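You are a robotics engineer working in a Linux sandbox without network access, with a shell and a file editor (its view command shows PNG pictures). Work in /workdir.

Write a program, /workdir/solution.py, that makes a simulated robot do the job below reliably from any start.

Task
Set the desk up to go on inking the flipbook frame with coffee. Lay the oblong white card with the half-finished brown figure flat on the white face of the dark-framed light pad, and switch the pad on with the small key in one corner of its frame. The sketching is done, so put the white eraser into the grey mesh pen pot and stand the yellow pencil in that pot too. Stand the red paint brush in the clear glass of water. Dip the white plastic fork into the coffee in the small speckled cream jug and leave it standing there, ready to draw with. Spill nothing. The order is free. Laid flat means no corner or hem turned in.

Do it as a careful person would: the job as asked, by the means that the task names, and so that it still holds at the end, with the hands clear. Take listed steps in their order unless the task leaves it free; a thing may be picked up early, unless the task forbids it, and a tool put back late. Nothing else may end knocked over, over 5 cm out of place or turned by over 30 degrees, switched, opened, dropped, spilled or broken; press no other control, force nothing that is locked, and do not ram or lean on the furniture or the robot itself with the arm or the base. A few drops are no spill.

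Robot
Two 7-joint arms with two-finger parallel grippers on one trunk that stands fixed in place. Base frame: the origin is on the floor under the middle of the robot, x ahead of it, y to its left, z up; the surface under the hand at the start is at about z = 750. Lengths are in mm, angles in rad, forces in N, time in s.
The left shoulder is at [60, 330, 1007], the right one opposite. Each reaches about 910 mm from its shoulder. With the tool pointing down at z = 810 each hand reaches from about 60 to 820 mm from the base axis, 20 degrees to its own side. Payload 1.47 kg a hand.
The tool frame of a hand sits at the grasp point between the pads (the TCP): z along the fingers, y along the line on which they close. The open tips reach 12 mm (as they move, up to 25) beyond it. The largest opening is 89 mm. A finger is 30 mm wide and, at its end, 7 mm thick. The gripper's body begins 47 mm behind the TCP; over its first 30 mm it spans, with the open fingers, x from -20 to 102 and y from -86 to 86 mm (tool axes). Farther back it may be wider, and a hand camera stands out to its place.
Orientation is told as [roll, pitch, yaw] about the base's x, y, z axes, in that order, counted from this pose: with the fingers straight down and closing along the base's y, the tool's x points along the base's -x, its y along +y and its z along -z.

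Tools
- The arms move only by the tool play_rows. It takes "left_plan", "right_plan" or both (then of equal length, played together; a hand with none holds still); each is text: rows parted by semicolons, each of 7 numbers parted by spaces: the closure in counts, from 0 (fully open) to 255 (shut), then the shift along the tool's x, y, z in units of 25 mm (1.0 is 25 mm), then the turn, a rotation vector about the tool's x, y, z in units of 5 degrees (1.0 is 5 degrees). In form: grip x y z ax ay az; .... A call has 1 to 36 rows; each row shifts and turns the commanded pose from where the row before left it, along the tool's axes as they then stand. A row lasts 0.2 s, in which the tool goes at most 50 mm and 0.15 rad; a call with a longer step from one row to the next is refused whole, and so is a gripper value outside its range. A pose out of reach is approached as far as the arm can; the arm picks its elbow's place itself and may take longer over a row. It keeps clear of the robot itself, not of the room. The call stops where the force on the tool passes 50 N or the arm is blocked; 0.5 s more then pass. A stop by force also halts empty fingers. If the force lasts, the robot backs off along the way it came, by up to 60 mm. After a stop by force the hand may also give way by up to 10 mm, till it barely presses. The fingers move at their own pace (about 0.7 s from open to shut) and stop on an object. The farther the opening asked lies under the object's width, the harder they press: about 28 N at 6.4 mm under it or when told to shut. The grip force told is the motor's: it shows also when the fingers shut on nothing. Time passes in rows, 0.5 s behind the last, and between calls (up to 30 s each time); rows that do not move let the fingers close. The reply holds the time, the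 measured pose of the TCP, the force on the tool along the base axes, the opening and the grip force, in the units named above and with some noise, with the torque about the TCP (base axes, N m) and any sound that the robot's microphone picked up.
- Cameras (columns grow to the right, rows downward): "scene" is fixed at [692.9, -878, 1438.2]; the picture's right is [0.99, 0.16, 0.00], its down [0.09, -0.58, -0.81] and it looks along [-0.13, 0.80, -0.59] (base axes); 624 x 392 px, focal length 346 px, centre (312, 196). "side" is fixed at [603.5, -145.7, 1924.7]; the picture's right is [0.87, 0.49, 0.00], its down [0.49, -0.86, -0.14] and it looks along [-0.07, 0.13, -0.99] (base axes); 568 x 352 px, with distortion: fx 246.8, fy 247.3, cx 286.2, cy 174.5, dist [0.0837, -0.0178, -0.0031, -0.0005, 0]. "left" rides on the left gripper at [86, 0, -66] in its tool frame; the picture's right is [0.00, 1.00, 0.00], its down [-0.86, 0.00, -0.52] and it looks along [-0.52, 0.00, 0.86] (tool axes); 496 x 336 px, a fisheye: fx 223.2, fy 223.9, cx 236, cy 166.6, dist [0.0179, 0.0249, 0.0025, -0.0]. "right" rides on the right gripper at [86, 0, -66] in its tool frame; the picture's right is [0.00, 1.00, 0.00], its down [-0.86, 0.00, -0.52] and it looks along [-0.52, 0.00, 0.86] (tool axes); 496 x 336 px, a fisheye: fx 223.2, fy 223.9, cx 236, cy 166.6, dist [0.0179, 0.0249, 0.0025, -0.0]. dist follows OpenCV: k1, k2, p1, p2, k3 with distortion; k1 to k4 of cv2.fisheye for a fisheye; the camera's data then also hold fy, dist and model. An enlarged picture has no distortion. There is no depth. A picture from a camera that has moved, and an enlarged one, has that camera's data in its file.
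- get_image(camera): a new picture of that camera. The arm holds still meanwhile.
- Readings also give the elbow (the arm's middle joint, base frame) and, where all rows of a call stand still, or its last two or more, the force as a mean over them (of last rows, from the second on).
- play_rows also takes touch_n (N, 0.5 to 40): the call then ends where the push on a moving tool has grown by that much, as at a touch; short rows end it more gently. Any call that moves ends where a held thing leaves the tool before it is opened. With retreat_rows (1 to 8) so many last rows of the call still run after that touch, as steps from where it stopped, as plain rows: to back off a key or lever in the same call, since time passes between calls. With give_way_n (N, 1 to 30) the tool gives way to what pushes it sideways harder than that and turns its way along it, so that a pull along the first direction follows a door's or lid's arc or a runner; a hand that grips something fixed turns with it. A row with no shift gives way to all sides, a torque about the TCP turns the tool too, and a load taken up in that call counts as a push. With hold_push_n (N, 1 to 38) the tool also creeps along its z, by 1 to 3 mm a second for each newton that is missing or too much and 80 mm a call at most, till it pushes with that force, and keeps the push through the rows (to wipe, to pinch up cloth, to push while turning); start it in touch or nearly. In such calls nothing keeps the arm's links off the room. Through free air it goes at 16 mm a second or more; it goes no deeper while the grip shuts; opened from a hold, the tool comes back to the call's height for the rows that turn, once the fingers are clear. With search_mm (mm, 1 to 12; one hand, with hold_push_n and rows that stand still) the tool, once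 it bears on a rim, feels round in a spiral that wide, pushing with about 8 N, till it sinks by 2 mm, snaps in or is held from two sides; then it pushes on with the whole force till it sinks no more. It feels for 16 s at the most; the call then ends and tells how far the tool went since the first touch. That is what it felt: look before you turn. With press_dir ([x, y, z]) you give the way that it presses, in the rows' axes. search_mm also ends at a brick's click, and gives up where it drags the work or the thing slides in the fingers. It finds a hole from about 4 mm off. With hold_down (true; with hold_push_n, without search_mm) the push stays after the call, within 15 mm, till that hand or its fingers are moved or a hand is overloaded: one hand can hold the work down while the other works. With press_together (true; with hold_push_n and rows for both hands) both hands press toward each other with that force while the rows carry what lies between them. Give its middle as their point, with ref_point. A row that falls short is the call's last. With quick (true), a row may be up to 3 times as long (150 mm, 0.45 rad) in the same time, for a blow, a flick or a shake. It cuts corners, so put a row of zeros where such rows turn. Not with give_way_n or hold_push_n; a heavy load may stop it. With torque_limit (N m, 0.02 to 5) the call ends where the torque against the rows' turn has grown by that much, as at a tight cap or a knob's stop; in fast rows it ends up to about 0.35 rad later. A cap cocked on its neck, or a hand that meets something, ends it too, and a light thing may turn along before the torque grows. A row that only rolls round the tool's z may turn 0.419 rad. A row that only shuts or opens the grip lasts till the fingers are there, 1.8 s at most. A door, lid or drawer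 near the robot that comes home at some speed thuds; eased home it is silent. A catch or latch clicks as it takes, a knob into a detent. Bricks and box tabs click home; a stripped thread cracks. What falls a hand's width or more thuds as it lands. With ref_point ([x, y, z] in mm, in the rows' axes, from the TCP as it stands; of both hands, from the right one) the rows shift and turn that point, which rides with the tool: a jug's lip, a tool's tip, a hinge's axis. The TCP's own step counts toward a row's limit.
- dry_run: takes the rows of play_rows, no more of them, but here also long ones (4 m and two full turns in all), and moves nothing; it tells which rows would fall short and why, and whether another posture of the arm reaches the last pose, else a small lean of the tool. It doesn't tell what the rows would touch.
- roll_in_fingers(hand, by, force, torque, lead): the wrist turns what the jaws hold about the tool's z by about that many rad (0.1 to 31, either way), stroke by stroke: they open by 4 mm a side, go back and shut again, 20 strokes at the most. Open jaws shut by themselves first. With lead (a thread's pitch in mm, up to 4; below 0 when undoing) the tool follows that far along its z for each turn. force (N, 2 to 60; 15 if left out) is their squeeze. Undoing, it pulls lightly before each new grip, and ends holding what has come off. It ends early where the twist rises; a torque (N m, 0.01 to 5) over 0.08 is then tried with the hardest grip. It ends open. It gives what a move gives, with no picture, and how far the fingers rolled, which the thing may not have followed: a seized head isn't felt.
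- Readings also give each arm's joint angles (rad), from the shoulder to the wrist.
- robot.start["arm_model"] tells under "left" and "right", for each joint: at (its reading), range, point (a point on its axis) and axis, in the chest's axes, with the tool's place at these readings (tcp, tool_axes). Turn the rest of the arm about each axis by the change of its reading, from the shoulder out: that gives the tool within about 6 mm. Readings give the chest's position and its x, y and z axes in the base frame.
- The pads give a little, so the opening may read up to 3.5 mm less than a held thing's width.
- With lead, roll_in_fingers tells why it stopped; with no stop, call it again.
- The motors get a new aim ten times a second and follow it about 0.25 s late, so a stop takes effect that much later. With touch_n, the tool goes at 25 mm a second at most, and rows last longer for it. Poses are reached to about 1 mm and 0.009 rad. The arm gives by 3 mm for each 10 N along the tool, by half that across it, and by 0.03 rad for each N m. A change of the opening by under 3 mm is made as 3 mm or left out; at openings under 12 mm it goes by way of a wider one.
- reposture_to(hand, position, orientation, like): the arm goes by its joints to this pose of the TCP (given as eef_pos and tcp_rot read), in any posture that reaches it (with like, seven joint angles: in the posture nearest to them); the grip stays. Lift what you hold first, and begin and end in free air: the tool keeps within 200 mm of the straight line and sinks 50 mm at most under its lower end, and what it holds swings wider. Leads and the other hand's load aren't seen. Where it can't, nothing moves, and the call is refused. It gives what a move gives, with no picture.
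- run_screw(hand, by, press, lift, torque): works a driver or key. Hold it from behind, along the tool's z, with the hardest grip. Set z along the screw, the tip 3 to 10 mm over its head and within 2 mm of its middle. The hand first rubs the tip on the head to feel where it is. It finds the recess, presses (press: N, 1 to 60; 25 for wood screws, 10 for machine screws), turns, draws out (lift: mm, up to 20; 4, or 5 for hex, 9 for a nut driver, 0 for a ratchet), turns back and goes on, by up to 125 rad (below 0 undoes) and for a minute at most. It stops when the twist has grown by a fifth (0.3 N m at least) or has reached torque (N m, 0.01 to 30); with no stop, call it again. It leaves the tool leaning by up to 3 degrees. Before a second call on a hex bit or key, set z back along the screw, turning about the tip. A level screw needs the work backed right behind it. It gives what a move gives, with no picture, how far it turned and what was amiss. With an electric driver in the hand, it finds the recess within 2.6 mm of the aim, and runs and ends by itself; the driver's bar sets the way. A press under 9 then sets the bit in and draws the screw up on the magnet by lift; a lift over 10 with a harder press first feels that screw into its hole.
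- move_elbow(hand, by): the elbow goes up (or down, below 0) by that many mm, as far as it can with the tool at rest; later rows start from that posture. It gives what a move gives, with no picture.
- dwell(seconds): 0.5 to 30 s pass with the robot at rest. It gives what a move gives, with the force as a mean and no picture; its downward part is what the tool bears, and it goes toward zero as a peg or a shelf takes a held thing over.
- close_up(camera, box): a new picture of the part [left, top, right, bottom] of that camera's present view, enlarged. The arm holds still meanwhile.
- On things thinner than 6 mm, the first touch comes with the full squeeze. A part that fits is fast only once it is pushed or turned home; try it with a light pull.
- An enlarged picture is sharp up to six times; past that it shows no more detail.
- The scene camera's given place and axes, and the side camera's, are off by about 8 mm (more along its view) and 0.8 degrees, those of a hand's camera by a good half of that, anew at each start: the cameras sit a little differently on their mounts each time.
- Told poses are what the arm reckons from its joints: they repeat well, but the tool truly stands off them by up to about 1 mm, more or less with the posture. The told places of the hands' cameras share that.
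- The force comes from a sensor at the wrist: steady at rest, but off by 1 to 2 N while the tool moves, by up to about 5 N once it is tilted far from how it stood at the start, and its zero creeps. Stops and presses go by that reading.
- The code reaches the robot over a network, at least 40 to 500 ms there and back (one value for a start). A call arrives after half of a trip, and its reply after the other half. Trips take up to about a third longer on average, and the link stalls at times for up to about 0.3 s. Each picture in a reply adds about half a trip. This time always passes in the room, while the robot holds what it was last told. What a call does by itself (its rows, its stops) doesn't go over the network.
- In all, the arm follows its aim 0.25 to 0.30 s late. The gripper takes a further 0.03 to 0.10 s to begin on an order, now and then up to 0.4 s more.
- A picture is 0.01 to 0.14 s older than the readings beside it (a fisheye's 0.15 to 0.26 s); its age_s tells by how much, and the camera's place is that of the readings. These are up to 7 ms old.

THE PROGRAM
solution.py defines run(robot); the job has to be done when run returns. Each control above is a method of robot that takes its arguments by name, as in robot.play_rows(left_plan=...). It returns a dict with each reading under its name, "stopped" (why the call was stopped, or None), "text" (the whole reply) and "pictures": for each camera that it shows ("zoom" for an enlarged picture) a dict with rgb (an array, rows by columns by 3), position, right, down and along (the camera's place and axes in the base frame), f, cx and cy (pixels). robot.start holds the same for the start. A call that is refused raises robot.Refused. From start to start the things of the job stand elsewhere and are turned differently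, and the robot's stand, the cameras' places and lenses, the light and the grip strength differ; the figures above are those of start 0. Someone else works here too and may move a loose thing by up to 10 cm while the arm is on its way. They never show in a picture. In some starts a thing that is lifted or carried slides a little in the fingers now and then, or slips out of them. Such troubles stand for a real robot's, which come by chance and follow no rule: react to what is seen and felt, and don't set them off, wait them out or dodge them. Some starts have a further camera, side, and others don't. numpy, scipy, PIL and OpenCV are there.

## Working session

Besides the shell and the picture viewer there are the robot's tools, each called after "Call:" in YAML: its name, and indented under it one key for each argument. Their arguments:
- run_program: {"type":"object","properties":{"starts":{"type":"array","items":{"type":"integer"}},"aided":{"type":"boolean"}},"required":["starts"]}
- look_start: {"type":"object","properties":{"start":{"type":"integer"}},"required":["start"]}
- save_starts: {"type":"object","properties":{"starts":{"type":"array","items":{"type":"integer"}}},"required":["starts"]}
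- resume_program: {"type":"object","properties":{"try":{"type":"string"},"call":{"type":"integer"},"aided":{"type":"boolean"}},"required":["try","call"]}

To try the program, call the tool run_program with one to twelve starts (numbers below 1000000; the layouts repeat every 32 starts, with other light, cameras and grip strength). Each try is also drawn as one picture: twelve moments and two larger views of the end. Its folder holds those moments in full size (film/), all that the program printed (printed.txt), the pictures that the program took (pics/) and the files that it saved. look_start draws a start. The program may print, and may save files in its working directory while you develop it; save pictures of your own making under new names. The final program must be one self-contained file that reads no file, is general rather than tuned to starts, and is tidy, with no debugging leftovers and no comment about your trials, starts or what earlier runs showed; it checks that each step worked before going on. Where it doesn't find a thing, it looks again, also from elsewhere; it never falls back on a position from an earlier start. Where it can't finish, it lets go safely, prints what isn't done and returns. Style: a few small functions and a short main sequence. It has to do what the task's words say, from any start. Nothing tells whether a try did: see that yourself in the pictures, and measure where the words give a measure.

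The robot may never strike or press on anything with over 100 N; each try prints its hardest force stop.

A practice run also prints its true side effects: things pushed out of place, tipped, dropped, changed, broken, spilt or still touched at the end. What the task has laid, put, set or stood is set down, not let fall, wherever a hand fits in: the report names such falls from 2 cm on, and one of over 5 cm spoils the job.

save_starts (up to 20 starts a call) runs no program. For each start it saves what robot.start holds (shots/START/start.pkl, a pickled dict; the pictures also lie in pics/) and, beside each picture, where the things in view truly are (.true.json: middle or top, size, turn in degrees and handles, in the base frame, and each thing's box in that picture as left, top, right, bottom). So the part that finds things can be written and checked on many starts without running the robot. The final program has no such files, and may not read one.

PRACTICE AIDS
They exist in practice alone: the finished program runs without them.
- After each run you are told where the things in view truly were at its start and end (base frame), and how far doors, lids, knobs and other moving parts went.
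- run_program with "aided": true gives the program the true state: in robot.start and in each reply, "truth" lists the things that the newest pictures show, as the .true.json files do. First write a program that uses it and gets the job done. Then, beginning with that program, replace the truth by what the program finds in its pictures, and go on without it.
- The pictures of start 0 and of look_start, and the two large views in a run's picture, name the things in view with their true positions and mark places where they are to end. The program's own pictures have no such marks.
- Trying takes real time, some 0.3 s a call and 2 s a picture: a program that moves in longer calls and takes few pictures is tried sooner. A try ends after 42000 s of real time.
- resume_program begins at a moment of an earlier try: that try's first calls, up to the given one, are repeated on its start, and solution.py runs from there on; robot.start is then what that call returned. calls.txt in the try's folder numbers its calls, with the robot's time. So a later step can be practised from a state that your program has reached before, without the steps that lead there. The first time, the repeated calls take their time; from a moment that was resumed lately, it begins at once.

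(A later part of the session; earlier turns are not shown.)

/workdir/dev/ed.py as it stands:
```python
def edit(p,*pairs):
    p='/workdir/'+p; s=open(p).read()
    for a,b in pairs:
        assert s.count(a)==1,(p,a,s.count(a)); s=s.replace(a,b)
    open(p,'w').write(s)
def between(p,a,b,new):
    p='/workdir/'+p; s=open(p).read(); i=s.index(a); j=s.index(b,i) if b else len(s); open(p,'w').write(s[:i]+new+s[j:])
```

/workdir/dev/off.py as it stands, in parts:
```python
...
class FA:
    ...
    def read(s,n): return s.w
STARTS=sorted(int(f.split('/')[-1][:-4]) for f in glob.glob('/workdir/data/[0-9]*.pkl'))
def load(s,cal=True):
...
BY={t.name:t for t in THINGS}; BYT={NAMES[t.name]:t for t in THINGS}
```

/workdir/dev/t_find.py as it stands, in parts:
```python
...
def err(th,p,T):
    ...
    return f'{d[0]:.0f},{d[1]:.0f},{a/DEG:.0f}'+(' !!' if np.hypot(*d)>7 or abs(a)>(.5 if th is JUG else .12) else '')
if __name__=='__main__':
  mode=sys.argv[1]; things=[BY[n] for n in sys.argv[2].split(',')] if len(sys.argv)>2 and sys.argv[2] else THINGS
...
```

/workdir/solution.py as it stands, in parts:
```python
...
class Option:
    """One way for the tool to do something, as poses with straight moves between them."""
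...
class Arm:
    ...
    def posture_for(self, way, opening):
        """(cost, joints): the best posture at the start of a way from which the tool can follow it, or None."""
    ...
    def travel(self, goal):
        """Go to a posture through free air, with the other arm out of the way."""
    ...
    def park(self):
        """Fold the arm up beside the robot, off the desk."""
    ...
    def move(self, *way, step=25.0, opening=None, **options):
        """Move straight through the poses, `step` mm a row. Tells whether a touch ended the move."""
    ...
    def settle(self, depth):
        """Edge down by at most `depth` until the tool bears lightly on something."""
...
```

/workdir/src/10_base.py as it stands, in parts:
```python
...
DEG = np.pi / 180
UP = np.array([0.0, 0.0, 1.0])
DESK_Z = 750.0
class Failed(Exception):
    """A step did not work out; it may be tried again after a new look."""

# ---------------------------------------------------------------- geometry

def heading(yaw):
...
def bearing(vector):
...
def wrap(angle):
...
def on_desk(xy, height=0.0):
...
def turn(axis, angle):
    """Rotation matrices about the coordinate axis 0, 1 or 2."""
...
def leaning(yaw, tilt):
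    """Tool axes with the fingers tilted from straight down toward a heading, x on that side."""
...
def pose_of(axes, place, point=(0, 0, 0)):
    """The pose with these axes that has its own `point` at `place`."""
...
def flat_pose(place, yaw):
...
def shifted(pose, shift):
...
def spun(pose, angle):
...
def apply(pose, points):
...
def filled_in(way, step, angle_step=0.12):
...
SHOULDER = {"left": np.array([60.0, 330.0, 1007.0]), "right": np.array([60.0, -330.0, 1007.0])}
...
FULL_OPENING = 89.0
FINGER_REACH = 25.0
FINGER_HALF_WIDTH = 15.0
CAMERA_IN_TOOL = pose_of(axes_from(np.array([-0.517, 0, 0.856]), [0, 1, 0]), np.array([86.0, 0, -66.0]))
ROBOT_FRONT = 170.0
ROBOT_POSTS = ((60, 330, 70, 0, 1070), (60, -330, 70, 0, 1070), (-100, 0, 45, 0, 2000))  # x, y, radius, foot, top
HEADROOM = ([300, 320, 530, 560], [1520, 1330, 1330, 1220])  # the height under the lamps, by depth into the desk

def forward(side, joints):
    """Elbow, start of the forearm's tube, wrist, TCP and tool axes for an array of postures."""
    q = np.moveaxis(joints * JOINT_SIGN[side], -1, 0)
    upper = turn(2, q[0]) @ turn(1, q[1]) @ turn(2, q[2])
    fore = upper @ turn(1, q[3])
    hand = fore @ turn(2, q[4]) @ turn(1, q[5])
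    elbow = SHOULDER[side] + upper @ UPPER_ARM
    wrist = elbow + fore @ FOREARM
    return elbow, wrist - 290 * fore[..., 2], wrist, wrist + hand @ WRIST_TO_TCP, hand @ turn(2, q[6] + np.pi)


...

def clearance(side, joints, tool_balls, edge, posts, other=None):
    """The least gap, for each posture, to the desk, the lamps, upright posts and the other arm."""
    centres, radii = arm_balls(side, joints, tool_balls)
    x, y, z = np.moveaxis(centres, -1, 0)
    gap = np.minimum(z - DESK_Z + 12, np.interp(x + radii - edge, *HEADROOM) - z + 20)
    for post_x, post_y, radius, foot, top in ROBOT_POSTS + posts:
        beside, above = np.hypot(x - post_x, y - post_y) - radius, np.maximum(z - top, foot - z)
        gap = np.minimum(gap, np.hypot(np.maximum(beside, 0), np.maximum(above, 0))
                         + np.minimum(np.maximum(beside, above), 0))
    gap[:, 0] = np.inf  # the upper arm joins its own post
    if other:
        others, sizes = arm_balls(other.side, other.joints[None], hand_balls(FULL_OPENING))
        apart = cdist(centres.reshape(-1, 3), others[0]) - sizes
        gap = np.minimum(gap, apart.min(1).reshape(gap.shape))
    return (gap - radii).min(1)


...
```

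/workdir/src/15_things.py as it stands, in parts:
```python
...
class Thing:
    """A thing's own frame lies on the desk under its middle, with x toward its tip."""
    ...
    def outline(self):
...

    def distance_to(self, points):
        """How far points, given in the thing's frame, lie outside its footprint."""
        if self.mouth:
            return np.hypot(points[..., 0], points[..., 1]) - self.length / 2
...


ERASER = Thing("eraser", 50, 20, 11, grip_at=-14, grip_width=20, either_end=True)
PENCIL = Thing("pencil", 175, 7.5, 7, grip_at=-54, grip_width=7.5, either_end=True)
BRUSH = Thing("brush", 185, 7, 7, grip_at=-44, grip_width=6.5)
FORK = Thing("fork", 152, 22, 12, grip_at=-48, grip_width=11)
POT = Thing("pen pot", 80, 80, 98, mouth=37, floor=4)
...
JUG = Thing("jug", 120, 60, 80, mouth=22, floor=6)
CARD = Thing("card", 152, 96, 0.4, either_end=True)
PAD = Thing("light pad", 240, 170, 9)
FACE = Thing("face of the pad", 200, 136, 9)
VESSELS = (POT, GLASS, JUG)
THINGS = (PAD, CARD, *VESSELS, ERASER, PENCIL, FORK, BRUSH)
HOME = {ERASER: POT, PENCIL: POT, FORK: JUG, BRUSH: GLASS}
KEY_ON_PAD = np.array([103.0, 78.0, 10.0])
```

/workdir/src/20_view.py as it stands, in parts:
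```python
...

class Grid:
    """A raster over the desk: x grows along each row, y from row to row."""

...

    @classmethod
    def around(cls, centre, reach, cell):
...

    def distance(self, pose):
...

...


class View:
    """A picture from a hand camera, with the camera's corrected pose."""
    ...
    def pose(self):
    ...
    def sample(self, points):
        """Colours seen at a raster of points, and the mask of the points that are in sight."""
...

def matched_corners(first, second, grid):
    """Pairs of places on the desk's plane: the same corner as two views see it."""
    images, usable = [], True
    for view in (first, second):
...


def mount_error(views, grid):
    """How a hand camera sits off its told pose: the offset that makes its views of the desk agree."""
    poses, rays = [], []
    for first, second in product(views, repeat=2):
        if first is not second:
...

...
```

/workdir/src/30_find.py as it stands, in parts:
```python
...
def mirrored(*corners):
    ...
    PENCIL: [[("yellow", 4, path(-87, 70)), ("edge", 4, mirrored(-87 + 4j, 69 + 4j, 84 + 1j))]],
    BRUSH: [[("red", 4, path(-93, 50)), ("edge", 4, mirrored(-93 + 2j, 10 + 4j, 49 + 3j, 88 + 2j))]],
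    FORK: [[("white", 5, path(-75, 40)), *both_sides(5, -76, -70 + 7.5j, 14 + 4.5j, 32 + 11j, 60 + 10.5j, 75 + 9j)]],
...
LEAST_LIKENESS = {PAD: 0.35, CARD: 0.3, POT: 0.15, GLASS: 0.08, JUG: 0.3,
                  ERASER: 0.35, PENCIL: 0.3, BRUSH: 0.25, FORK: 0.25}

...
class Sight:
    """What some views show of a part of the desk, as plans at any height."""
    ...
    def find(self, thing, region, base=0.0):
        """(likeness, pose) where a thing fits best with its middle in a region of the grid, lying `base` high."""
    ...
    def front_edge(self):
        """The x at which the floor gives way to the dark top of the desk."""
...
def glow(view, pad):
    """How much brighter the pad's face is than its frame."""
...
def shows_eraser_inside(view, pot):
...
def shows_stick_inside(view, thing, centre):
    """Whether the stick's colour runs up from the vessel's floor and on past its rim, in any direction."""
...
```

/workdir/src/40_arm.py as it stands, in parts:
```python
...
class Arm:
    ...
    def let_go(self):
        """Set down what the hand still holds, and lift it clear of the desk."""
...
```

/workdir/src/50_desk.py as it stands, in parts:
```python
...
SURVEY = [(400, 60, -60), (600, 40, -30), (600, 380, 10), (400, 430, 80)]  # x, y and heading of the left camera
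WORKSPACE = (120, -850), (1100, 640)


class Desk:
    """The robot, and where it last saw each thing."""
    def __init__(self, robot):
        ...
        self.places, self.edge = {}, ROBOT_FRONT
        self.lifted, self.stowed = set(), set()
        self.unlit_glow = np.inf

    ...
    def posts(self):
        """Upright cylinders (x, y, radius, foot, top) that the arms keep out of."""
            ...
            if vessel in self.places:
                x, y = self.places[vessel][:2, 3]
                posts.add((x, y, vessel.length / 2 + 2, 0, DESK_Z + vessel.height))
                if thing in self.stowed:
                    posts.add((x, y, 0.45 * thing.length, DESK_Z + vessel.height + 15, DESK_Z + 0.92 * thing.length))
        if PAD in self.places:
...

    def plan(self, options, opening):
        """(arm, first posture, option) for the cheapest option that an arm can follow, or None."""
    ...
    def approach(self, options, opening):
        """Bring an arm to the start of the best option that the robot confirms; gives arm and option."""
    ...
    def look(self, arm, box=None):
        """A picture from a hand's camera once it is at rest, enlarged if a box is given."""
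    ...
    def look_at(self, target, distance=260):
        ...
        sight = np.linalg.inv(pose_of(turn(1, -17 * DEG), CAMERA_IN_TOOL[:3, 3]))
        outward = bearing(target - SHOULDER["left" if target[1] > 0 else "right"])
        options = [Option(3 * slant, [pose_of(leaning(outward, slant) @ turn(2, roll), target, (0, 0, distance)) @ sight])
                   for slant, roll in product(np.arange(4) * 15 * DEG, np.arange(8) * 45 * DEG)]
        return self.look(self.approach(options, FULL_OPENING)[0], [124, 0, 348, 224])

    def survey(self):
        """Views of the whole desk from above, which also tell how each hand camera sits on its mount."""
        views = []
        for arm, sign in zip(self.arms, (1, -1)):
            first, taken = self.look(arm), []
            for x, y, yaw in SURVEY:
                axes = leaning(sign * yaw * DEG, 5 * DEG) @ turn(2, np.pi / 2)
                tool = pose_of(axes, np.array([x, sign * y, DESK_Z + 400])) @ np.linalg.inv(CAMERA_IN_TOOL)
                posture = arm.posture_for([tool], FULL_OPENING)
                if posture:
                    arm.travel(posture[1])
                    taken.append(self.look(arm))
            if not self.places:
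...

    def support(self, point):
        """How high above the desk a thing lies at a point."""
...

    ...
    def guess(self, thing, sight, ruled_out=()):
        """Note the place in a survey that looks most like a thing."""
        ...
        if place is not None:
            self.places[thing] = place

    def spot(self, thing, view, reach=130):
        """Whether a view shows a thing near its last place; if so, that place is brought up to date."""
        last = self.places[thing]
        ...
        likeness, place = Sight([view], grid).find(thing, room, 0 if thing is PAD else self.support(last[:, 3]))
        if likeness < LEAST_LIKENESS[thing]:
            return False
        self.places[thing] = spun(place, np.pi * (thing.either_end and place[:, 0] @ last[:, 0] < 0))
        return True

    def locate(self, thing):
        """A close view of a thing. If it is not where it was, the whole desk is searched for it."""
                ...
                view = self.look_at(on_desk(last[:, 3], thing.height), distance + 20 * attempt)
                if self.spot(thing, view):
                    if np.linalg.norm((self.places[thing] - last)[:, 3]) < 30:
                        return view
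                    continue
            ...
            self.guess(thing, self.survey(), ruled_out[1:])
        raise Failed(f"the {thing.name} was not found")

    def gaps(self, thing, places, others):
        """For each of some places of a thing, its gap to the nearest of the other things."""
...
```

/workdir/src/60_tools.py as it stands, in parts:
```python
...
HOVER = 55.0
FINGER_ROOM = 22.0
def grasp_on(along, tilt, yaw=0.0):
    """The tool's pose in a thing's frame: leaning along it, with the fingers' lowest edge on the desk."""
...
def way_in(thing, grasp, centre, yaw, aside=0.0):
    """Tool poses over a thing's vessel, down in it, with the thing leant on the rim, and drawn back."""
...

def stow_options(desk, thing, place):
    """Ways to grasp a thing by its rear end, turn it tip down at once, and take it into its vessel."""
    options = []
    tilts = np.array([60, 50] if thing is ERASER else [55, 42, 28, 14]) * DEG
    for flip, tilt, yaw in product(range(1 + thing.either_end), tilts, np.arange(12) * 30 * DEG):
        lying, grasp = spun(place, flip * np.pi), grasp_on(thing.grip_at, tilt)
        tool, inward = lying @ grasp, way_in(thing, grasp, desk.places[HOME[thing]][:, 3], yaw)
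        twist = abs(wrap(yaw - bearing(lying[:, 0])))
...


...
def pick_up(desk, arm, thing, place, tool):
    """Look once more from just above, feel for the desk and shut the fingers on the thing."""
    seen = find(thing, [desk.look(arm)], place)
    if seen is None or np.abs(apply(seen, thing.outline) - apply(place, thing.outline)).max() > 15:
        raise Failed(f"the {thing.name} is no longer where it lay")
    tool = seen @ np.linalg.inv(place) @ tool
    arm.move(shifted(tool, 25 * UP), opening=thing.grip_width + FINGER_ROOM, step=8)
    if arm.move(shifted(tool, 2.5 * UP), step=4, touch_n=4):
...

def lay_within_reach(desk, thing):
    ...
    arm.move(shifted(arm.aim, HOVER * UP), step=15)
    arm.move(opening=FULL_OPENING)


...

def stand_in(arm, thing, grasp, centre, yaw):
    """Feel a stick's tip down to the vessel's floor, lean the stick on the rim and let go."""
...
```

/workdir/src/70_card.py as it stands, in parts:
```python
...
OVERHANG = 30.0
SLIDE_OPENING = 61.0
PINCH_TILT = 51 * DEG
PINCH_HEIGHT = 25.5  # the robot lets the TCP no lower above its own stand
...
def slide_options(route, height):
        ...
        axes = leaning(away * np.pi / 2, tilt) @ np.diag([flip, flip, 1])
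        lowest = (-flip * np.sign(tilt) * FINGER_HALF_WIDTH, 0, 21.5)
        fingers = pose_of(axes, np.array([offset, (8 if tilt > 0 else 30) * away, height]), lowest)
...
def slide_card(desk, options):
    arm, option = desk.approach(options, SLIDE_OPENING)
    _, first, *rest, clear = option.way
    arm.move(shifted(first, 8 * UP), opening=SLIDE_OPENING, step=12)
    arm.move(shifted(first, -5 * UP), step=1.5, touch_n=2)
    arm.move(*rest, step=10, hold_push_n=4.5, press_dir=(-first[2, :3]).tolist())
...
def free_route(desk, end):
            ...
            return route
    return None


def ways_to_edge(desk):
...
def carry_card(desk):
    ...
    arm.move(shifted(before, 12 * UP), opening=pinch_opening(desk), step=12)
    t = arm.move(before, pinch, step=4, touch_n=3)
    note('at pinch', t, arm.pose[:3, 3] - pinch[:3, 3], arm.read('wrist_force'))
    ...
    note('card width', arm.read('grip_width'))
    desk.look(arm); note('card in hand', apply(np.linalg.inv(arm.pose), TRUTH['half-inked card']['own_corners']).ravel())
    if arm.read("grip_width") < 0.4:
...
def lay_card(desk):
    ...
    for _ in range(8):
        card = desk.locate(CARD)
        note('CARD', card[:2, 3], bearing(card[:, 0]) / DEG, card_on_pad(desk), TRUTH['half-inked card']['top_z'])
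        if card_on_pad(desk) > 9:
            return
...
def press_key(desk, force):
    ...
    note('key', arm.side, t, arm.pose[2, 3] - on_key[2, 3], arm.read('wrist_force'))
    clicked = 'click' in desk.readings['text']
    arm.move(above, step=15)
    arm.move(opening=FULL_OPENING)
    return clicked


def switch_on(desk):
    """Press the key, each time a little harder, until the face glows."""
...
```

```bash
cd /workdir; python - <<'E'
exec(open('/workdir/dev/ed.py').read())
edit('src/10_base.py',('''# ---------------------------------------------------------------- geometry
''','''class NotFound(Failed):
    """A thing was looked for all over the desk, in vain."""


# ---------------------------------------------------------------- geometry
'''),
('''def clearance(side''','''def gap_to_posts(points, posts):
    x, y, z = np.moveaxis(points, -1, 0)
    gap = np.inf
    for post_x, post_y, radius, foot, top in posts:
        beside, above = np.hypot(x - post_x, y - post_y) - radius, np.maximum(z - top, foot - z)
        gap = np.minimum(gap, np.hypot(np.maximum(beside, 0), np.maximum(above, 0))
                         + np.minimum(np.maximum(beside, above), 0))
    return gap


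def clearance(side'''))
between('src/10_base.py','    x, y, z = np.moveaxis(centres','    gap[:, 0] = np.inf','''    x, _, z = np.moveaxis(centres, -1, 0)
    gap = np.minimum(z - DESK_Z + 12, np.interp(x + radii - edge, *HEADROOM) - z + 20)
    gap = np.minimum(gap, gap_to_posts(centres, ROBOT_POSTS + posts))
''')
edit('src/15_things.py',('''    def distance_to(self''','''    def shift_between(self, first, second):
        return np.linalg.norm(apply(first, self.outline) - apply(second, self.outline), axis=1).max()

    def distance_to(self'''))
edit('src/30_find.py',('PENCIL: 0.3, BRUSH: 0.25','PENCIL: 0.45, BRUSH: 0.4'))
edit('src/50_desk.py',
('''                x, y = self.places[vessel][:2, 3]
                posts.add((x, y, vessel.length / 2 + 2, 0, DESK_Z + vessel.height))
''','''                (x, y, _), handle = apply(self.places[vessel], [(0, 0, 0), (vessel.length / 2 - 16, 0, 0)])
                top = DESK_Z + vessel.height
                posts |= {(x, y, vessel.width / 2 + 4, 0, top), (*handle[:2], 18, 0, top)}
'''),
('posts.add((x, y, 0.45 * thing.length, DESK_Z + vessel.height + 15, DESK_Z','posts.add((x, y, 0.45 * thing.length, top + 15, DESK_Z'),
('raise Failed(f"the {thing.name} was not found")\n','''raise NotFound(f"the {thing.name} was not found")

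    def confirm(self, thing, arm):
        """A last look at a thing that the hand is about to touch. Gives its pose as this look shows it.

        A doubt is raised once for each place: if a look from above then finds the thing unmoved, that counts.
        """
        last, view = self.places[thing], self.look(arm)
        seen = self.spot(thing, view)
        if seen is not None and thing.shift_between(seen, last) < 16:
            return seen
        in_sight = view.sample(apply(last, thing.outline / 2 + thing.height * UP)[None])[1].mean() > 0.7
        if in_sight and thing.shift_between(self.doubted.get(thing, np.eye(4)), last) > 16:
            self.doubted[thing] = last
            raise Failed(f"the {thing.name} is no longer where it was")
        return last

    def take_stock(self):
        """Learn how the cameras sit on the hands, where the desk begins and where each thing is."""
        first = [View(self.robot.start["pictures"][arm.side], arm) for arm in self.arms]
        sight = self.survey()
        for arm in self.arms:
            arm.camera_error = mount_error([view for view in first + sight.views if view.arm is arm])
        self.edge = sight.front_edge()
        for thing in THINGS:
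            self.guess(thing, sight)
        for vessel in VESSELS:
            self.locate(vessel)
'''),
('self.lifted, self.stowed = set(), set()','self.lifted, self.stowed, self.doubted = set(), set(), {}'),
('''                if self.spot(thing, view):
                    if np.linalg.norm((self.places[thing] - last)[:, 3]) < 30:
''','''                seen = self.spot(thing, view)
                if seen is not None:
                    self.places[thing] = seen
                    if np.linalg.norm((seen - last)[:, 3]) < 30:
'''),
('''        """Whether a view shows a thing near its last place; if so, that place is brought up to date."""''','''        """A thing's pose, if a view shows it near its last place."""'''),
('''            return False
        self.places[thing] = spun(place, np.pi * (thing.either_end and place[:, 0] @ last[:, 0] < 0))
        return True
''','''            return None
        return spun(place, np.pi * (thing.either_end and place[:, 0] @ last[:, 0] < 0))
'''),
('''            self.places[thing] = place
''','''            self.places[thing] = spun(place, np.pi * (thing.either_end and place[1, 0] > 0))
'''),
('WORKSPACE = (120, -850), (1100, 640)\n',''))
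between('src/50_desk.py','    def survey','    def support','''    def survey(self):
        """Views of the whole desk from above."""
        views = []
        for (arm, sign), (x, y, yaw) in product(zip(self.arms, (1, -1)), SURVEY):
            camera = pose_of(leaning(sign * yaw * DEG, 5 * DEG) @ turn(2, np.pi / 2), on_desk((x, sign * y), 400))
            posture = arm.posture_for([camera @ np.linalg.inv(CAMERA_IN_TOOL)], FULL_OPENING)
            if posture:
                arm.travel(posture[1])
                views.append(self.look(arm))
        return Sight(views, Grid(*WORKSPACE, 2.0))

''')
edit('src/20_view.py',('def mount_error(views, grid):','def mount_error(views):'),('    poses, rays = [], []\n','    poses, rays, grid = [], [], Grid(*WORKSPACE, 1.5)\n'),
('class Grid:','WORKSPACE = (120, -850), (1100, 640)\n\n\nclass Grid:'))
edit('src/15_things.py',('Thing("light pad", 240, 170, 9)','Thing("light pad", 236, 170, 9, either_end=True)'),('103.0, 78.0','102.0, 78.0'))

between('src/60_tools.py','def stow_options',None,'''def swings_clear(desk, thing, way):
    """Whether a held thing, led through some poses of its own, keeps off the vessels and what stands in them."""
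    points = np.array([apply(pose, thing.outline[::3]) for pose in filled_in(way, 30, 0.2)])
    room = gap_to_posts(points, desk.posts()).min(1)
    return room.min() > min(room[0] - 2, 15)


def stow_options(desk, thing, place):
    """Ways to grasp a thing by its rear end, turn it tip down, and take it into its vessel."""
    options = []
    tilts = np.array([60, 50] if thing is ERASER else [55, 42, 28, 14]) * DEG
    for flip, tilt, yaw in product(range(1 + thing.either_end), tilts, np.arange(12) * 30 * DEG):
        lying, grasp = spun(place, flip * np.pi), grasp_on(thing.grip_at, tilt)
        tool, inward = lying @ grasp, way_in(thing, grasp, desk.places[HOME[thing]][:, 3], yaw)
        twist = abs(wrap(yaw - bearing(lying[:, 0])))
        for lift, share in ((20, 0.2), (20, 0.6), (125, 0.4)):
            raised = shifted(inward[0], (1 - share) * (tool - inward[0])[:3, 3] * [1, 1, 0])
            way = [shifted(tool, HOVER * UP), tool, shifted(tool, lift * UP), raised, *inward]
            if swings_clear(desk, thing, way[2:5] @ np.linalg.inv(grasp)):
                options.append(Option(share + lift / 200 + 0.5 * twist + 3 * (tilts[0] - tilt), way, (grasp, yaw)))
    return options


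def shift_options(desk, thing, target):
    """Ways to carry a thing low over the desk to another place."""
    lying = desk.places[thing]
    way = [shifted(lying, HOVER * UP), lying, shifted(lying, 20 * UP), shifted(target, 20 * UP), target,
           shifted(target, HOVER * UP)]
    if not swings_clear(desk, thing, way[2:4]):
        return []
    return [Option(tilt + abs(share), list(way @ grasp_on(share * thing.grip_at, tilt, yaw)))
            for share, tilt, yaw in product((0.4, -0.2, 1.2), np.array([5, 25, 50]) * DEG, (0, np.pi))]


def rake_options(desk, thing):
    """Ways to reach over a stick with open fingers and draw it along the desk."""
    place, options = desk.places[thing], []
    for side, pull, tilt, flip in product((1, -1), (110, 80, 55), np.array([10, 22, 34]) * DEG, (1, -1)):
        away = side * place[:3, 1]
        target = shifted(place, -pull * away)
        if (away @ outward(place[:3, 3]) > 0 and target[0, 3] > desk.edge + 100
                and swings_clear(desk, thing, [place, target]) and desk.gaps(thing, [target], [PAD])[0] > 0):
            behind = pose_of(leaning(bearing(away), tilt) @ np.diag([flip, flip, 1]),
                             place[:3, 3] + (thing.width / 2 + 18) * away, (-flip * FINGER_HALF_WIDTH, 0, SPREAD_REACH))
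            drawn = shifted(behind, -pull * away)
            options.append(Option(3 * tilt - pull / 50, [shifted(behind, HOVER * UP), behind, drawn,
                                                         shifted(drawn, HOVER * UP + 15 * away)]))
    return options


def check_held(arm, thing):
    if not 0.4 * thing.grip_width < arm.read("grip_width") < thing.grip_width + 4:
        raise Failed(f"the {thing.name} is not in the fingers")


def touch_down(desk, arm, tool, opening):
    """Lower the fingers until they rest lightly on what lies under them."""
    tool = shifted(tool, desk.support(apply(tool, (0, 0, FINGER_REACH))) * UP)
    arm.move(shifted(tool, 25 * UP), opening=opening, step=8)
    if not arm.move(shifted(tool, 4 * UP), step=4, touch_n=4):
        arm.settle(9)
    elif arm.pose[2, 3] > tool[2, 3] + 6:
        raise Failed("the fingers met something on their way down")


def pick_up(desk, arm, thing, tool):
    """Look once more from just above, feel for the desk and shut the fingers on the thing."""
    correction = desk.confirm(thing, arm) @ np.linalg.inv(desk.places[thing])
    touch_down(desk, arm, correction @ tool, thing.grip_width + FINGER_ROOM)
    arm.move(opening=0)
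    check_held(arm, thing)
    desk.lifted.add(thing)


def put_down(arm, thing, tool):
    arm.move(shifted(tool, UP), step=3, touch_n=3)
    arm.move(opening=thing.grip_width + FINGER_ROOM)
    arm.move(shifted(arm.aim, HOVER * UP), step=15)


def ways_into_reach(desk, thing):
    """Ways to lay a thing on a free part of the desk, turned so that it can go to its vessel from there."""
    place, opening = desk.places[thing], thing.grip_width + FINGER_ROOM
    shoulder = SHOULDER["left" if desk.places[HOME[thing]][1, 3] > 0 else "right"]
    spots = [on_desk(spot) for spot in product(desk.edge + np.arange(130, 400, 65), np.arange(-520, 400, 65))]
    targets = [flat_pose(spot, bearing(spot - shoulder) + twist) for spot in spots for twist in (0, -0.8, 0.8)]
    for target in sorted(targets, key=lambda target: thing.shift_between(target, place)):
        options = shift_options(desk, thing, target) if desk.gaps(thing, [target], THINGS)[0] > 35 else []
        if desk.plan(options, opening) and desk.plan(stow_options(desk, thing, target), opening):
            return options
    return []


def bring_within_reach(desk, thing):
    """Move a thing to a handier place: in the fingers if they can grasp it, else by raking it nearer."""
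    options = ways_into_reach(desk, thing)
    if options:
        arm, option = desk.approach(options, thing.grip_width + FINGER_ROOM)
        _, start, *carry, end, _ = option.way
        pick_up(desk, arm, thing, start)
        arm.move(*carry, step=15)
        put_down(arm, thing, end)
    else:
        arm, option = desk.approach(rake_options(desk, thing), SPREAD_OPENING)
        _, start, end, clear = option.way
        desk.confirm(thing, arm)
        touch_down(desk, arm, start, SPREAD_OPENING)
        arm.move(shifted(arm.aim, 1.5 * UP), shifted(arm.aim, 1.5 * UP + (end - start)[:3, 3]), step=4)
        arm.move(clear, step=10)
    desk.places[thing] = end @ np.linalg.inv(start) @ desk.places[thing]


def set_eraser_in(desk, arm, over):
    """Reach into the pot as far as the hand fits, so that the eraser all but stands on its floor."""
    desk.confirm(POT, arm)
    if not arm.move(shifted(over, -105 * UP), step=4, touch_n=3):
        arm.move(shifted(over, -116 * UP), step=1.5, touch_n=2)
    if over[2, 3] - arm.pose[2, 3] < 95:
        raise Failed("the eraser did not go down into the pot")
    arm.move(opening=arm.read("grip_width") + 4.5)
    arm.move(over, step=10)


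def stand_in(desk, arm, thing, grasp, yaw):
    """Feel a stick's tip down to the vessel's floor, lean the stick on the rim and let go."""
    vessel = HOME[thing]
    desk.confirm(vessel, arm)
    for aside in np.array([0, 70, -70, 180]) * DEG:
        over, down, leant, back = way_in(thing, grasp, desk.places[vessel][:, 3], yaw, aside)
        arm.move(over, step=15)
        if not arm.move(shifted(down, 12 * UP), step=4, touch_n=2.5):
            arm.move(shifted(down, -6 * UP), step=1.5, touch_n=2)
        rise = arm.pose[2, 3] - down[2, 3]
        if rise < 24:
            desk.confirm(vessel, arm)
            arm.move(shifted(leant, (rise + 1) * UP), step=4, touch_n=2.5)
            arm.move(opening=thing.grip_width + FINGER_ROOM)
            desk.stowed.add(thing)
            arm.move(shifted(arm.aim, (back - leant)[:3, 3]), step=10)
            return
    raise Failed(f"the {thing.name} did not go down into the {vessel.name}")


def carry_home(desk, thing):
    """Take a tool into its vessel. If it can't go in, it is laid back where it was."""
    arm, option = desk.approach(stow_options(desk, thing, desk.places[thing]), thing.grip_width + FINGER_ROOM)
    (grasp, yaw), (_, tool, lifted, raised, over, *_) = option.detail, option.way
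    pick_up(desk, arm, thing, tool)
    try:
        arm.move(lifted, raised, over)
        check_held(arm, thing)
        if thing is ERASER:
            set_eraser_in(desk, arm, over)
        else:
            stand_in(desk, arm, thing, grasp, yaw)
    except Failed:
        if arm.holds_something:
            arm.move(over, raised, lifted, step=15)
            put_down(arm, thing, tool)
        else:
            desk.places[thing] = flat_pose((arm.pose @ np.linalg.inv(grasp))[:, 3], yaw)
        raise


def is_home(desk, thing):
    """Look into a tool's vessel from above."""
    view = desk.locate(HOME[thing])
    vessel = desk.places[HOME[thing]]
    return shows_eraser_inside(view, vessel) if thing is ERASER else shows_stick_inside(view, thing, vessel[:, 3])


def stow(desk, thing):
    """Put a tool into its vessel, unless it is seen there."""
    for _ in range(5):
        if is_home(desk, thing) and thing in desk.lifted:
            desk.stowed.add(thing)
            return
        desk.locate(thing)
        desk.stowed.discard(thing)
        if desk.plan(stow_options(desk, thing, desk.places[thing]), thing.grip_width + FINGER_ROOM):
            carry_home(desk, thing)
        else:
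            bring_within_reach(desk, thing)
    raise Failed(f"the {thing.name} does not come to stand in the {HOME[thing].name}")


''')
edit('src/10_base.py',('FINGER_HALF_WIDTH = 15.0\n','FINGER_HALF_WIDTH = 15.0\nSPREAD_OPENING, SPREAD_REACH = 61.0, 21.5\n'),
('def forward(side','''def outward(point):
    """The level direction from the nearer shoulder to a point."""
    return heading(bearing(point - SHOULDER["left" if point[1] > 0 else "right"]))


def forward(side'''))
between('src/50_desk.py','        outward = bearing','        return self.look(self.approach','''        options = []
        for slant, roll in product(np.arange(4) * 15 * DEG, np.arange(8) * 45 * DEG):
            axes = leaning(bearing(outward(target)), slant) @ turn(2, roll)
            options.append(Option(3 * slant, [pose_of(axes, target, (0, 0, distance)) @ sight]))
''')
s=open('src/70_card.py').read().replace('SLIDE_OPENING = 61.0\n','').replace('SLIDE_OPENING','SPREAD_OPENING').replace('0, 21.5)','0, SPREAD_REACH)').replace('    arm.move(opening=FULL_OPENING)\n','')
s='\n'.join(l for l in s.split('\n') if 'note(' not in l).replace('    t = arm.move','    arm.move')
open('src/70_card.py','w').write(s)
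edit('src/70_card.py',('''    _, first, *rest, clear = option.way
''','''    _, first, *rest, clear = option.way
    desk.confirm(CARD, arm)
'''),('    desk.look(arm)\n','    desk.confirm(CARD, arm)\n'),
('        card = desk.locate(CARD)\n','        desk.locate(CARD)\n        card = desk.places[CARD]\n'),
("    clicked = 'click' in desk.readings['text']\n",''),('    return clicked\n',''))
between('src/70_card.py','def switch_on',None,'''def is_lit(desk):
    view = desk.locate(PAD)
    now = glow(view, desk.places[PAD])
    desk.unlit_glow = min(desk.unlit_glow, now)
    return now > 1.25 * desk.unlit_glow


def switch_on(desk):
    """Press the key, each time a little harder, until the face glows."""
    forces = [8, 16, 26, 38]
    while not is_lit(desk):
        if not forces:
            raise Failed("the pad does not light up")
        press_key(desk, forces.pop(0))


''')
open('src/90_main.py','w').write('''# ---------------------------------------------------------------- the job

def attempt(desk, step, *things):
    """Try a step a few times. Gives None once it has worked, else the reason why not."""
    reason = None
    for _ in range(5):
        try:
            return step(desk, *things)
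        except NotFound as failure:
            return str(failure)
        except Failed as failure:
            reason = str(failure)
        for arm in desk.arms:
            with suppress(Failed):
                arm.let_go()
    return reason


def work_through(desk):
    """Do each part of the job that is not seen to be done. Gives the parts left undone, with the reasons."""
    def crowding(stick):
        neighbours = {*VESSELS} - {HOME[stick]}
        return desk.gaps(stick, [desk.places[stick]], neighbours)[0] if stick in desk.places else np.inf

    outcome = {"switching the pad on": attempt(desk, switch_on)}
    for thing in (ERASER, *sorted((PENCIL, FORK, BRUSH), key=crowding)):
        outcome[f"putting the {thing.name} into the {HOME[thing].name}"] = attempt(desk, stow, thing)
    outcome["laying the card on the pad"] = attempt(desk, lay_card)
    return {part: reason for part, reason in outcome.items() if reason}


def run(robot):
    desk = Desk(robot)
    attempt(desk, Desk.take_stock)
    work_through(desk)
    undone = work_through(desk)  # the second round checks that everything still holds
    for arm in desk.arms:
        with suppress(Failed):
            arm.park()
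    for part, reason in undone.items():
        print(f"Not done: {part} ({reason}).")
''')
E
cat > dev/log.py <<'E'


# ======== development logging
import pickle, traceback, time, sys
np.set_printoptions(precision=1, suppress=True, linewidth=200)
NAMES = {'eraser': 'eraser', 'pencil': 'pencil', 'brush': 'paint brush', 'fork': 'stained plastic fork', 'pen pot': 'pen pot',
         'glass': 'rinsing glass', 'jug': 'small coffee jug', 'card': 'half-inked card', 'light pad': 'light pad face'}
TRUTH = {}; LOG = []; CLOCK = [0]; FRESH = set(); NCALL = [0]; QUIET = [False]
def note(*a):
    if not QUIET[0]: print(f'[{CLOCK[0]:.0f}s c{NCALL[0]} #{len(LOG) - 1}]', *[round(float(x), 2) if isinstance(x, (float, np.floating)) else x for x in a], flush=True, file=open('notes.txt', 'a'))
def true_pose(thing, T=None):
    t = (T or TRUTH)[NAMES[thing.name]]; c = np.array(t.get('centre', t.get('top'))); yaw = t.get('yaw', 0) * DEG
    if thing is CARD:
        k = np.array(t['own_corners']); c = k.mean(0); yaw = bearing(k[1] - k[0] + k[2] - k[3])
    if thing in (BRUSH, FORK): yaw += np.pi
    if thing is JUG: c = c - 15 * heading(yaw)
    return pose_of(turn(2, yaw), on_desk(c))
def stack(): return [(f.f_code.co_name, getattr(f.f_locals.get('thing'), 'name', None)) for f, _ in traceback.walk_stack(sys._getframe(2)) if f.f_code.co_name != 'wrapped'][:6]
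def hook(owner, name, after, before=None):
    old = owner[name] if isinstance(owner, dict) else getattr(owner, name)
    def wrapped(*a, **k):
        if before: before(*a, **k)
        try: r = old(*a, **k)
        except Failed as e:
            if not hasattr(e, 'told'): e.told = 1; note('FAILED', name, str(e)[:160])
            raise
        if after: after(r, *a, **k)
        return r
    if isinstance(owner, dict): owner[name] = wrapped
    else: setattr(owner, name, wrapped)
def _call(r, self, name, **k):
    CLOCK[0] = r.get('clock', CLOCK[0]); NCALL[0] += 1
    if r.get('pictures'):
        FRESH.clear()
        for t in r.get('truth', []): TRUTH[t['name']] = t; FRESH.add(t['name'])
    for l in r['text'].split('\n'):
        if 'heard' in l or 'short' in l: note('HEARD' if 'thud' in l else name, l[:120])
def _look(v, self, arm, box=None):
    LOG.append(dict(tag=stack(), side=arm.side, pic=v.picture, truth=dict(TRUTH), fresh=set(FRESH), pose=arm.pose, opening=v.opening, edge=self.edge,
                    joints=[a.joints for a in self.arms], stowed=[t.name for t in self.stowed], places={t.name: p for t, p in self.places.items()}, cal=arm.camera_error))
def _find(r, self, thing, *a):
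    p = r[1]; t = true_pose(thing) if NAMES[thing.name] in TRUTH else None
    note('find', thing.name, stack()[1][0], r[0], p is not None and np.r_[p[:2, 3], bearing(p[:, 0]) / DEG], '' if t is None or p is None else (p - t)[:2, 3])
def _move(r, arm, *w, **k):
    if 'touch_n' in k or k.get('opening') == 0: note('  move', stack()[0][0], 'touch' if r else '', (arm.pose - (w[-1] if w else arm.aim))[:3, 3], 'F', arm.read('wrist_force'), 'w', arm.read('grip_width'))
def _approach(r, desk, options, opening):
    if len(r[1].way) > 1: note('PLAN', stack()[0], r[0].side, 'tilt', np.arccos(-r[1].way[1][2, 2]) / DEG, 'pen', r[1].penalty, r[0].joints)
hook(Desk, 'call', _call); hook(Desk, 'look', _look); hook(Sight, 'find', _find); hook(Arm, 'move', _move); hook(Desk, 'approach', _approach)
hook(Arm, 'travel', None); hook(Desk, 'take_stock', lambda r, d: note('edge', d.edge, 'pad-395', d.places[PAD][0, 3] - 395, [a.camera_error[:3, 3] for a in d.arms]))
hook(Arm, 'settle', lambda r, arm, d: note('  settle', apply(arm.pose, [(-15, 0, 25), (15, 0, 25)])[:, 2].min() - DESK_Z))
for n in ('glow', 'is_home', 'card_on_pad'): hook(globals(), n, lambda r, *a, n=n: note(n, getattr(a[-1], 'name', ''), r))
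for n in ('stow', 'lay_card', 'switch_on'): hook(globals(), n, None)
_run = run
def run(robot):
    t0 = time.time()
    try: _run(robot)
    finally:
        note('cpu', time.process_time(), 'wall', time.time() - t0)
        pickle.dump(LOG, open('data.pkl', 'wb')); pickle.dump(robot.start['pictures'], open('start.pkl', 'wb'))
E
cat > dev/build.sh <<'E'
#!/bin/bash
cd /workdir
case $1 in
 log) cat src/*.py dev/log.py > solution.py;;
 final) cat src/*.py > solution.py;;
esac
python -c "import solution" && wc -l solution.py; rm -rf __pycache__
E
echo "QUIET[0]=True" >> dev/off.py; dev/build.sh log
cat > dev/t_runs.py <<'E'
# likeness in hover / carry / stowed views of the aided batch 013
exec(open('/workdir/dev/t_find.py').read().split("if __name__")[0])
def fnd(th,d,base=0):
    c=true_pose(th,d['truth']);g=Grid.around(c[:,3],130+.6*th.length,1.);S=Sight([d['view']],g)
    sc,p=S.find(th,g.distance(c)<130,base); s2=S.find(th,(g.distance(c)<130)&(g.distance(c)>max(40,.5*th.length)),base)[0]
    ins=d['view'].sample(apply(c,th.outline/2+th.height*UP)[None])[1].mean()
    return f'{th.name} {sc:.2f}/{s2:.2f} {err(th,p,d["truth"])}'+(f' vis{ins:.1f}' if ins<.95 else '')
for r in sys.argv[1:]:
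    D,A=load(r);o={}
    for i,d in enumerate(D):
        a,b=d['tag'][0][0],d['tag'][1][0]; th=BY[[t[1] for t in d['tag'] if t[1]][0]]
        if a=='pick_up': o.setdefault('hover',[]).append(fnd(th,d))
        if a=='inhand' and b=='stand_in': o.setdefault('down',[]).append(fnd(HOME[th],d))
        if a=='inhand' and b=='stow' and D[i-1]['tag'][0][0]=='inhand': o.setdefault('over',[]).append(fnd(HOME[th],d))
        if a=='look_at' and (b=='stow' or th in VESSELS):
            V=HOME.get(th,th);p=true_pose(V,d['truth'])
            for t in [t for t in HOME if HOME[t] is V]:
                x=shows_eraser_inside(d['view'],p) if t is ERASER else shows_stick_inside(d['view'],t,p[:,3])
                if x!=(t.name in d['stowed']): o.setdefault('WRONG',[]).append(f'{i} {t.name} {x}')
            if b=='stow': o.setdefault('full',[]).append(fnd(V,d)+' ('+fnd(th,d).split('/')[0]+')')
        if th is CARD and (a=='look_at' or D[i-1]['tag'][0][0]=='look_at'): o.setdefault('card',[]).append(fnd(th,d,9*(d['truth']['half-inked card']['top_z']>755))[5:])
    print(r)
    for k in o: print('  ',k,' | '.join(o[k]))
E
python dev/t_runs.py 013_start2 013_start6 > /tmp/a.txt 2>&1 & python dev/t_runs.py 013_start7 013_start13 013_start14 >/tmp/b.txt 2>&1; wait; cat /tmp/a.txt /tmp/b.txt
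```

```text
1394 solution.py
013_start2
   hover eraser 0.82/0.17 2,2,1 | brush 0.87/0.67 -43,-1,180 !! | pencil 0.93/0.00 -1,-1,0 | fork 0.61/0.07 -0,1,0 | fork 0.94/0.13 -3,-1,-0
   over pen pot 0.55/0.01 1,-2,0 | glass 0.11/0.02 7,-13,0 !! | pen pot 0.39/0.00 2,-2,0 | jug 0.32/0.01 1,1,-2 vis0.4
   full pen pot 0.72/0.00 -1,-2,0 (eraser 0.71) | glass 0.22/0.03 1,1,0 (brush 0.79) | pen pot 0.54/0.00 -0,-3,0 (pencil 0.58) | jug 0.80/0.01 2,-1,-5 (fork 0.08)
   down glass 0.18/0.01 2,-1,0 | pen pot 0.45/0.00 0,-1,0 | jug 0.58/0.07 1,0,-172 !!
   card 0.95/0.02 -2,-1,0 | 0.96/0.03 -1,-1,0 | 0.88/0.02 -3,4,-0 | 0.86/0.13 -0,-2,1 | 0.86/0.16 -2,-1,0
013_start6
   hover eraser 0.81/0.00 -1,-1,-1 | brush 0.94/0.00 4,-1,-0 | brush 0.94/0.64 -0,-1,0 | fork 0.90/0.21 -1,-1,1 | pencil 0.92/0.00 0,-0,-0
   over pen pot 0.45/0.02 1,-1,0 | glass 0.19/0.02 1,1,0 | jug 0.00/0.00 none vis0.0 | pen pot 0.42/0.00 4,-1,0
   full pen pot 0.72/0.00 1,-4,0 (eraser 0.86) | glass 0.22/0.03 1,1,0 (brush 0.83) | jug 0.54/0.01 -2,10,-0 !! (fork 0.22) | pen pot 0.53/0.00 0,-4,0 (pencil 0.56)
   down glass 0.13/0.05 4,1,0 | jug 0.46/0.16 3,-13,66 !! | pen pot 0.50/0.01 2,-1,0
   card 0.99/0.05 1,-3,-0 | 0.99/0.05 1,-2,0 | 0.98/0.04 -2,3,-0 | 0.91/0.19 -0,-2,-0
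013_start7
   hover eraser 0.85/0.00 2,1,-0 | fork 0.95/0.02 -0,1,0 | fork 0.95/0.02 2,1,0 | fork 0.95/0.00 0,-3,-0 | brush 0.94/0.00 4,0,1 | pencil 0.94/0.00 -1,0,1
   over pen pot 0.51/0.01 -1,4,0 | jug 0.24/0.00 -2,-3,171 !! vis0.5 | glass 0.26/0.02 1,4,0 | pen pot 0.33/0.00 1,5,0
   WRONG 7 eraser True | 29 eraser True | 35 eraser True
   down jug 0.74/0.10 -12,1,1 !! | glass 0.16/0.02 1,3,0 | pen pot 0.32/0.01 -1,4,0
   full jug 0.83/0.03 -2,1,2 (fork 0.07) | glass 0.23/0.03 0,2,0 (brush 0.83) | pen pot 0.44/0.00 -0,2,0 (pencil 0.52)
   card 0.90/0.05 1,-1,0 | 0.91/0.05 2,-0,0 | 0.85/0.05 -2,-0,-0 | 0.86/0.14 -1,-2,0 | 0.84/0.19 -0,-2,-0
013_start13
   hover eraser 0.87/0.09 -1,1,-0 | brush 0.94/0.33 0,0,0 | pencil 0.98/0.37 3,-0,-0 | fork 0.95/0.15 -1,-1,0 | fork 0.95/0.00 -1,1,0
   over pen pot 0.59/0.01 0,-2,0 | glass 0.00/0.00 none vis0.0 | pen pot 0.01/0.01 -69,-20,0 !! vis0.7 | jug 0.83/0.08 1,1,-3
   full pen pot 0.70/0.00 1,-1,0 (eraser 0.81) | glass 0.36/0.07 -3,0,0 (brush 0.74) | pen pot 0.44/0.00 1,0,0 (pencil 0.60) | jug 0.82/0.01 1,0,-3 (fork 0.08)
   down glass 0.01/0.01 56,-48,0 !! | pen pot 0.40/0.04 -0,-1,0 | jug 0.77/0.04 2,2,-3
   card 0.78/0.05 -0,1,-0 | 0.79/0.05 -0,1,-0 | 0.79/0.05 -0,1,-0 | 0.79/0.05 -0,1,-0
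013_start14
   hover eraser 0.88/0.00 0,1,0 | brush 0.89/0.68 -42,0,-179 !! | fork 0.73/0.21 -0,-0,-0 | pencil 0.97/0.59 1,1,0
   over pen pot 0.52/0.01 1,-1,0 | glass 0.15/0.02 0,2,0 | jug 0.87/0.06 -2,1,3 | pen pot 0.46/0.00 0,-1,0
   full pen pot 0.71/0.00 2,-0,0 (eraser 0.89) | glass 0.24/0.03 -0,1,0 (brush 0.81) | jug 0.79/0.01 -2,-0,5 (fork 0.07) | pen pot 0.41/0.00 1,0,0 (pencil 0.60)
   down glass 0.22/0.02 0,0,0 | jug 0.77/0.07 -2,1,2 | pen pot 0.36/0.00 1,0,0
   card 0.98/0.05 1,-1,-0 | 0.98/0.04 1,-2,0 | 0.98/0.04 1,-2,0 | 0.98/0.04 1,-2,0 | 0.98/0.04 1,-2,0
```

```bash
cd /workdir; python - <<'E'
exec(open('/workdir/dev/ed.py').read())
edit('src/30_find.py',('''("edge", 4, mirrored(-93 + 2j, 10 + 4j, 49 + 3j, 88 + 2j))]],''','''("edge", 4, mirrored(-93 + 2j, 10 + 4j, 49 + 3j)),
             ("edge", 4, mirrored(52 + 3j, 76 + 2.5j, 86 + 2j))]],'''),('BRUSH: 0.4','BRUSH: 0.25'))
edit('src/15_things.py',('''        return np.linalg.norm(apply(first, self.outline) - apply(second, self.outline), axis=1).max()
''','''        points = np.zeros((1, 3)) if self.mouth else self.outline
        return np.linalg.norm(apply(first, points) - apply(second, points), axis=1).max()
'''))
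edit('src/50_desk.py',('''        in_sight = view.sample(apply(last, thing.outline / 2 + thing.height * UP)[None])[1].mean() > 0.7
        if in_sight and''','''        top = apply(last, 0.8 * thing.outline + thing.height * UP)
        if view.overlooks(top) and'''),
('''        if likeness < LEAST_LIKENESS[thing]:
''','''        if likeness < LEAST_LIKENESS[thing] or thing in HOME and gap_to_posts(apply(place, thing.outline), self.posts()).min() < -20:
'''))
edit('src/20_view.py',('''

def matched_corners''','''
    def overlooks(self, points):
        """Whether most of some points are in sight, from well above."""
        ray = self.pose[:3, 3] - points.mean(0)
        return self.sample(points[None])[1].mean() > 0.7 and ray[2] > 0.55 * np.linalg.norm(ray)


def matched_corners'''))
E
dev/build.sh log; python dev/t_find.py close brush | tr '\n' ';' ; python dev/t_find.py survey brush,fork,eraser > /tmp/a.txt & python dev/t_runs.py 013_start2 013_start14 | grep hover; wait; cat /tmp/a.txt; python - <<'E'
exec(open('/workdir/dev/off.py').read())
for s in STARTS:
    D,A=load(s);print(Sight([d['view'] for d in D if d['tag']=='survey'],Grid(*WORKSPACE,2.)).front_edge()-true_pose(PAD,D[-1]['truth'])[0,3]+395,end=' ')
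E
```

```text
1401 solution.py
['brush'];   hover eraser 0.82/0.17 2,2,1 | brush 0.73/0.23 -1,-1,-0 | pencil 0.93/0.00 -1,-1,0 | fork 0.61/0.07 -0,1,0 | fork 0.94/0.13 -3,-1,-0
   hover eraser 0.88/0.00 0,1,0 | brush 0.73/0.22 -1,0,0 | fork 0.73/0.21 -0,-0,-0 | pencil 0.97/0.59 1,1,0
['brush', 'fork', 'eraser']
2.0 0.0 0.0 0.0 0.0 2.0 0.0 0.0 0.0 2.0 0.0 0.0 Traceback (most recent call last):
  File "/workdir/dev/t_find.py", line 21, in <module>
    sc,p=sight.find(th,reg); s2,p2=sight.find(th,reg&(r>max(45,th.length*.55)))
         ~~~~~~~~~~^^^^^^^^
  File "<string>", line 1369, in wrapped
  File "<string>", line 1385, in _find
IndexError: list index out of range
Traceback (most recent call last):
  File "/workdir/dev/t_find.py", line 21, in <module>
    sc,p=sight.find(th,reg); s2,p2=sight.find(th,reg&(r>max(45,th.length*.55)))
         ~~~~~~~~~~^^^^^^^^
  File "<string>", line 1369, in wrapped
  File "<string>", line 1385, in _find
IndexError: list index out of range
```

```bash
cd /workdir; sed -i "s/note('find', thing.name, stack()\[1\]\[0\]/note('find', thing.name, stack()[:2][-1][0]/" dev/log.py; dev/build.sh log; python dev/t_find.py survey brush,fork,eraser > /tmp/a.txt & python dev/t_find.py close brush,fork,eraser >/tmp/b.txt; wait; paste /tmp/a.txt /tmp/b.txt
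```

```text
1401 solution.py
['brush', 'fork', 'eraser']	['brush', 'fork', 'eraser']
2 0.71/0.02 -0,-1,-1 | 0.42/0.27 -2,2,0 | 0.53/0.10 2,-1,1 14	2 0.76/0.00 -2,-0,-0 | 0.75/0.06 -1,2,0 | 0.87/0.11 2,2,1 1
3 0.65/0.00 1,-1,-0 | 0.82/0.29 -2,1,-0 | 0.62/0.11 1,2,-0 14	3 0.74/0.00 4,-2,-1 | 0.96/0.00 0,-1,-1 | 0.89/0.15 0,1,0 0
4 0.63/0.00 -0,-0,-0 | 0.66/0.22 -2,-1,-1 | 0.52/0.10 0,-1,0 11	4 0.73/0.00 -2,-1,-0 | 0.95/0.00 -0,-2,-0 | 0.87/0.09 1,-2,-0 1
5 0.68/0.00 4,2,-0 | 0.85/0.27 -2,-0,0 | 0.71/0.14 1,-0,-0 11	5 0.77/0.00 1,3,0 | 0.96/0.00 -2,2,0 | 0.89/0.06 1,-2,-0 0
6 0.66/0.01 1,-1,-0 | 0.81/0.24 -0,-0,1 | 0.50/0.12 2,1,1 12	6 0.76/0.00 -3,3,-0 | 0.91/0.13 -1,-0,1 | 0.87/0.00 -1,-1,-0 1
7 0.64/0.01 8,-1,-0 !! | 0.87/0.23 2,-0,1 | 0.52/0.11 3,-1,1 12	7 0.74/0.00 1,-2,0 | 0.96/0.00 2,-1,0 | 0.89/0.10 1,1,0 0
8 0.67/0.01 3,-1,0 | 0.47/0.22 1,-0,1 | 0.70/0.09 -1,1,1 12	8 0.77/0.00 1,1,0 | 0.64/0.05 -4,-1,2 | 0.89/0.00 -1,1,1 1
9 0.56/0.03 -2,0,-0 | 0.63/0.21 1,-1,0 | 0.43/0.15 2,0,-0 12	9 0.76/0.00 -1,5,-0 | 0.95/0.00 -2,-1,-0 | 0.81/0.20 -1,-0,0 1
11 0.69/0.04 2,1,-1 | 0.90/0.26 -1,0,0 | 0.64/0.14 -1,-0,-0 12	11 0.73/0.00 -2,0,-0 | 0.96/0.00 -1,1,-0 | 0.88/0.10 -1,-1,0 1
12 0.68/0.02 0,-1,0 | 0.86/0.23 -1,-0,0 | 0.69/0.13 -0,-1,-0 13	12 0.76/0.00 3,0,-0 | 0.96/0.06 -1,-2,1 | 0.89/0.10 -1,1,0 1
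13 0.71/0.00 -0,1,0 | 0.80/0.26 -1,1,-0 | 0.72/0.12 -1,1,0 13	13 0.75/0.00 -1,-1,-0 | 0.96/0.07 0,-1,0 | 0.90/0.10 -1,0,-0 1
14 0.62/0.00 -1,1,-0 | 0.58/0.22 -1,1,-1 | 0.73/0.11 1,0,-1 12	14 0.71/0.00 -2,2,0 | 0.78/0.10 2,-2,-0 | 0.90/0.00 -1,1,-1 1
```

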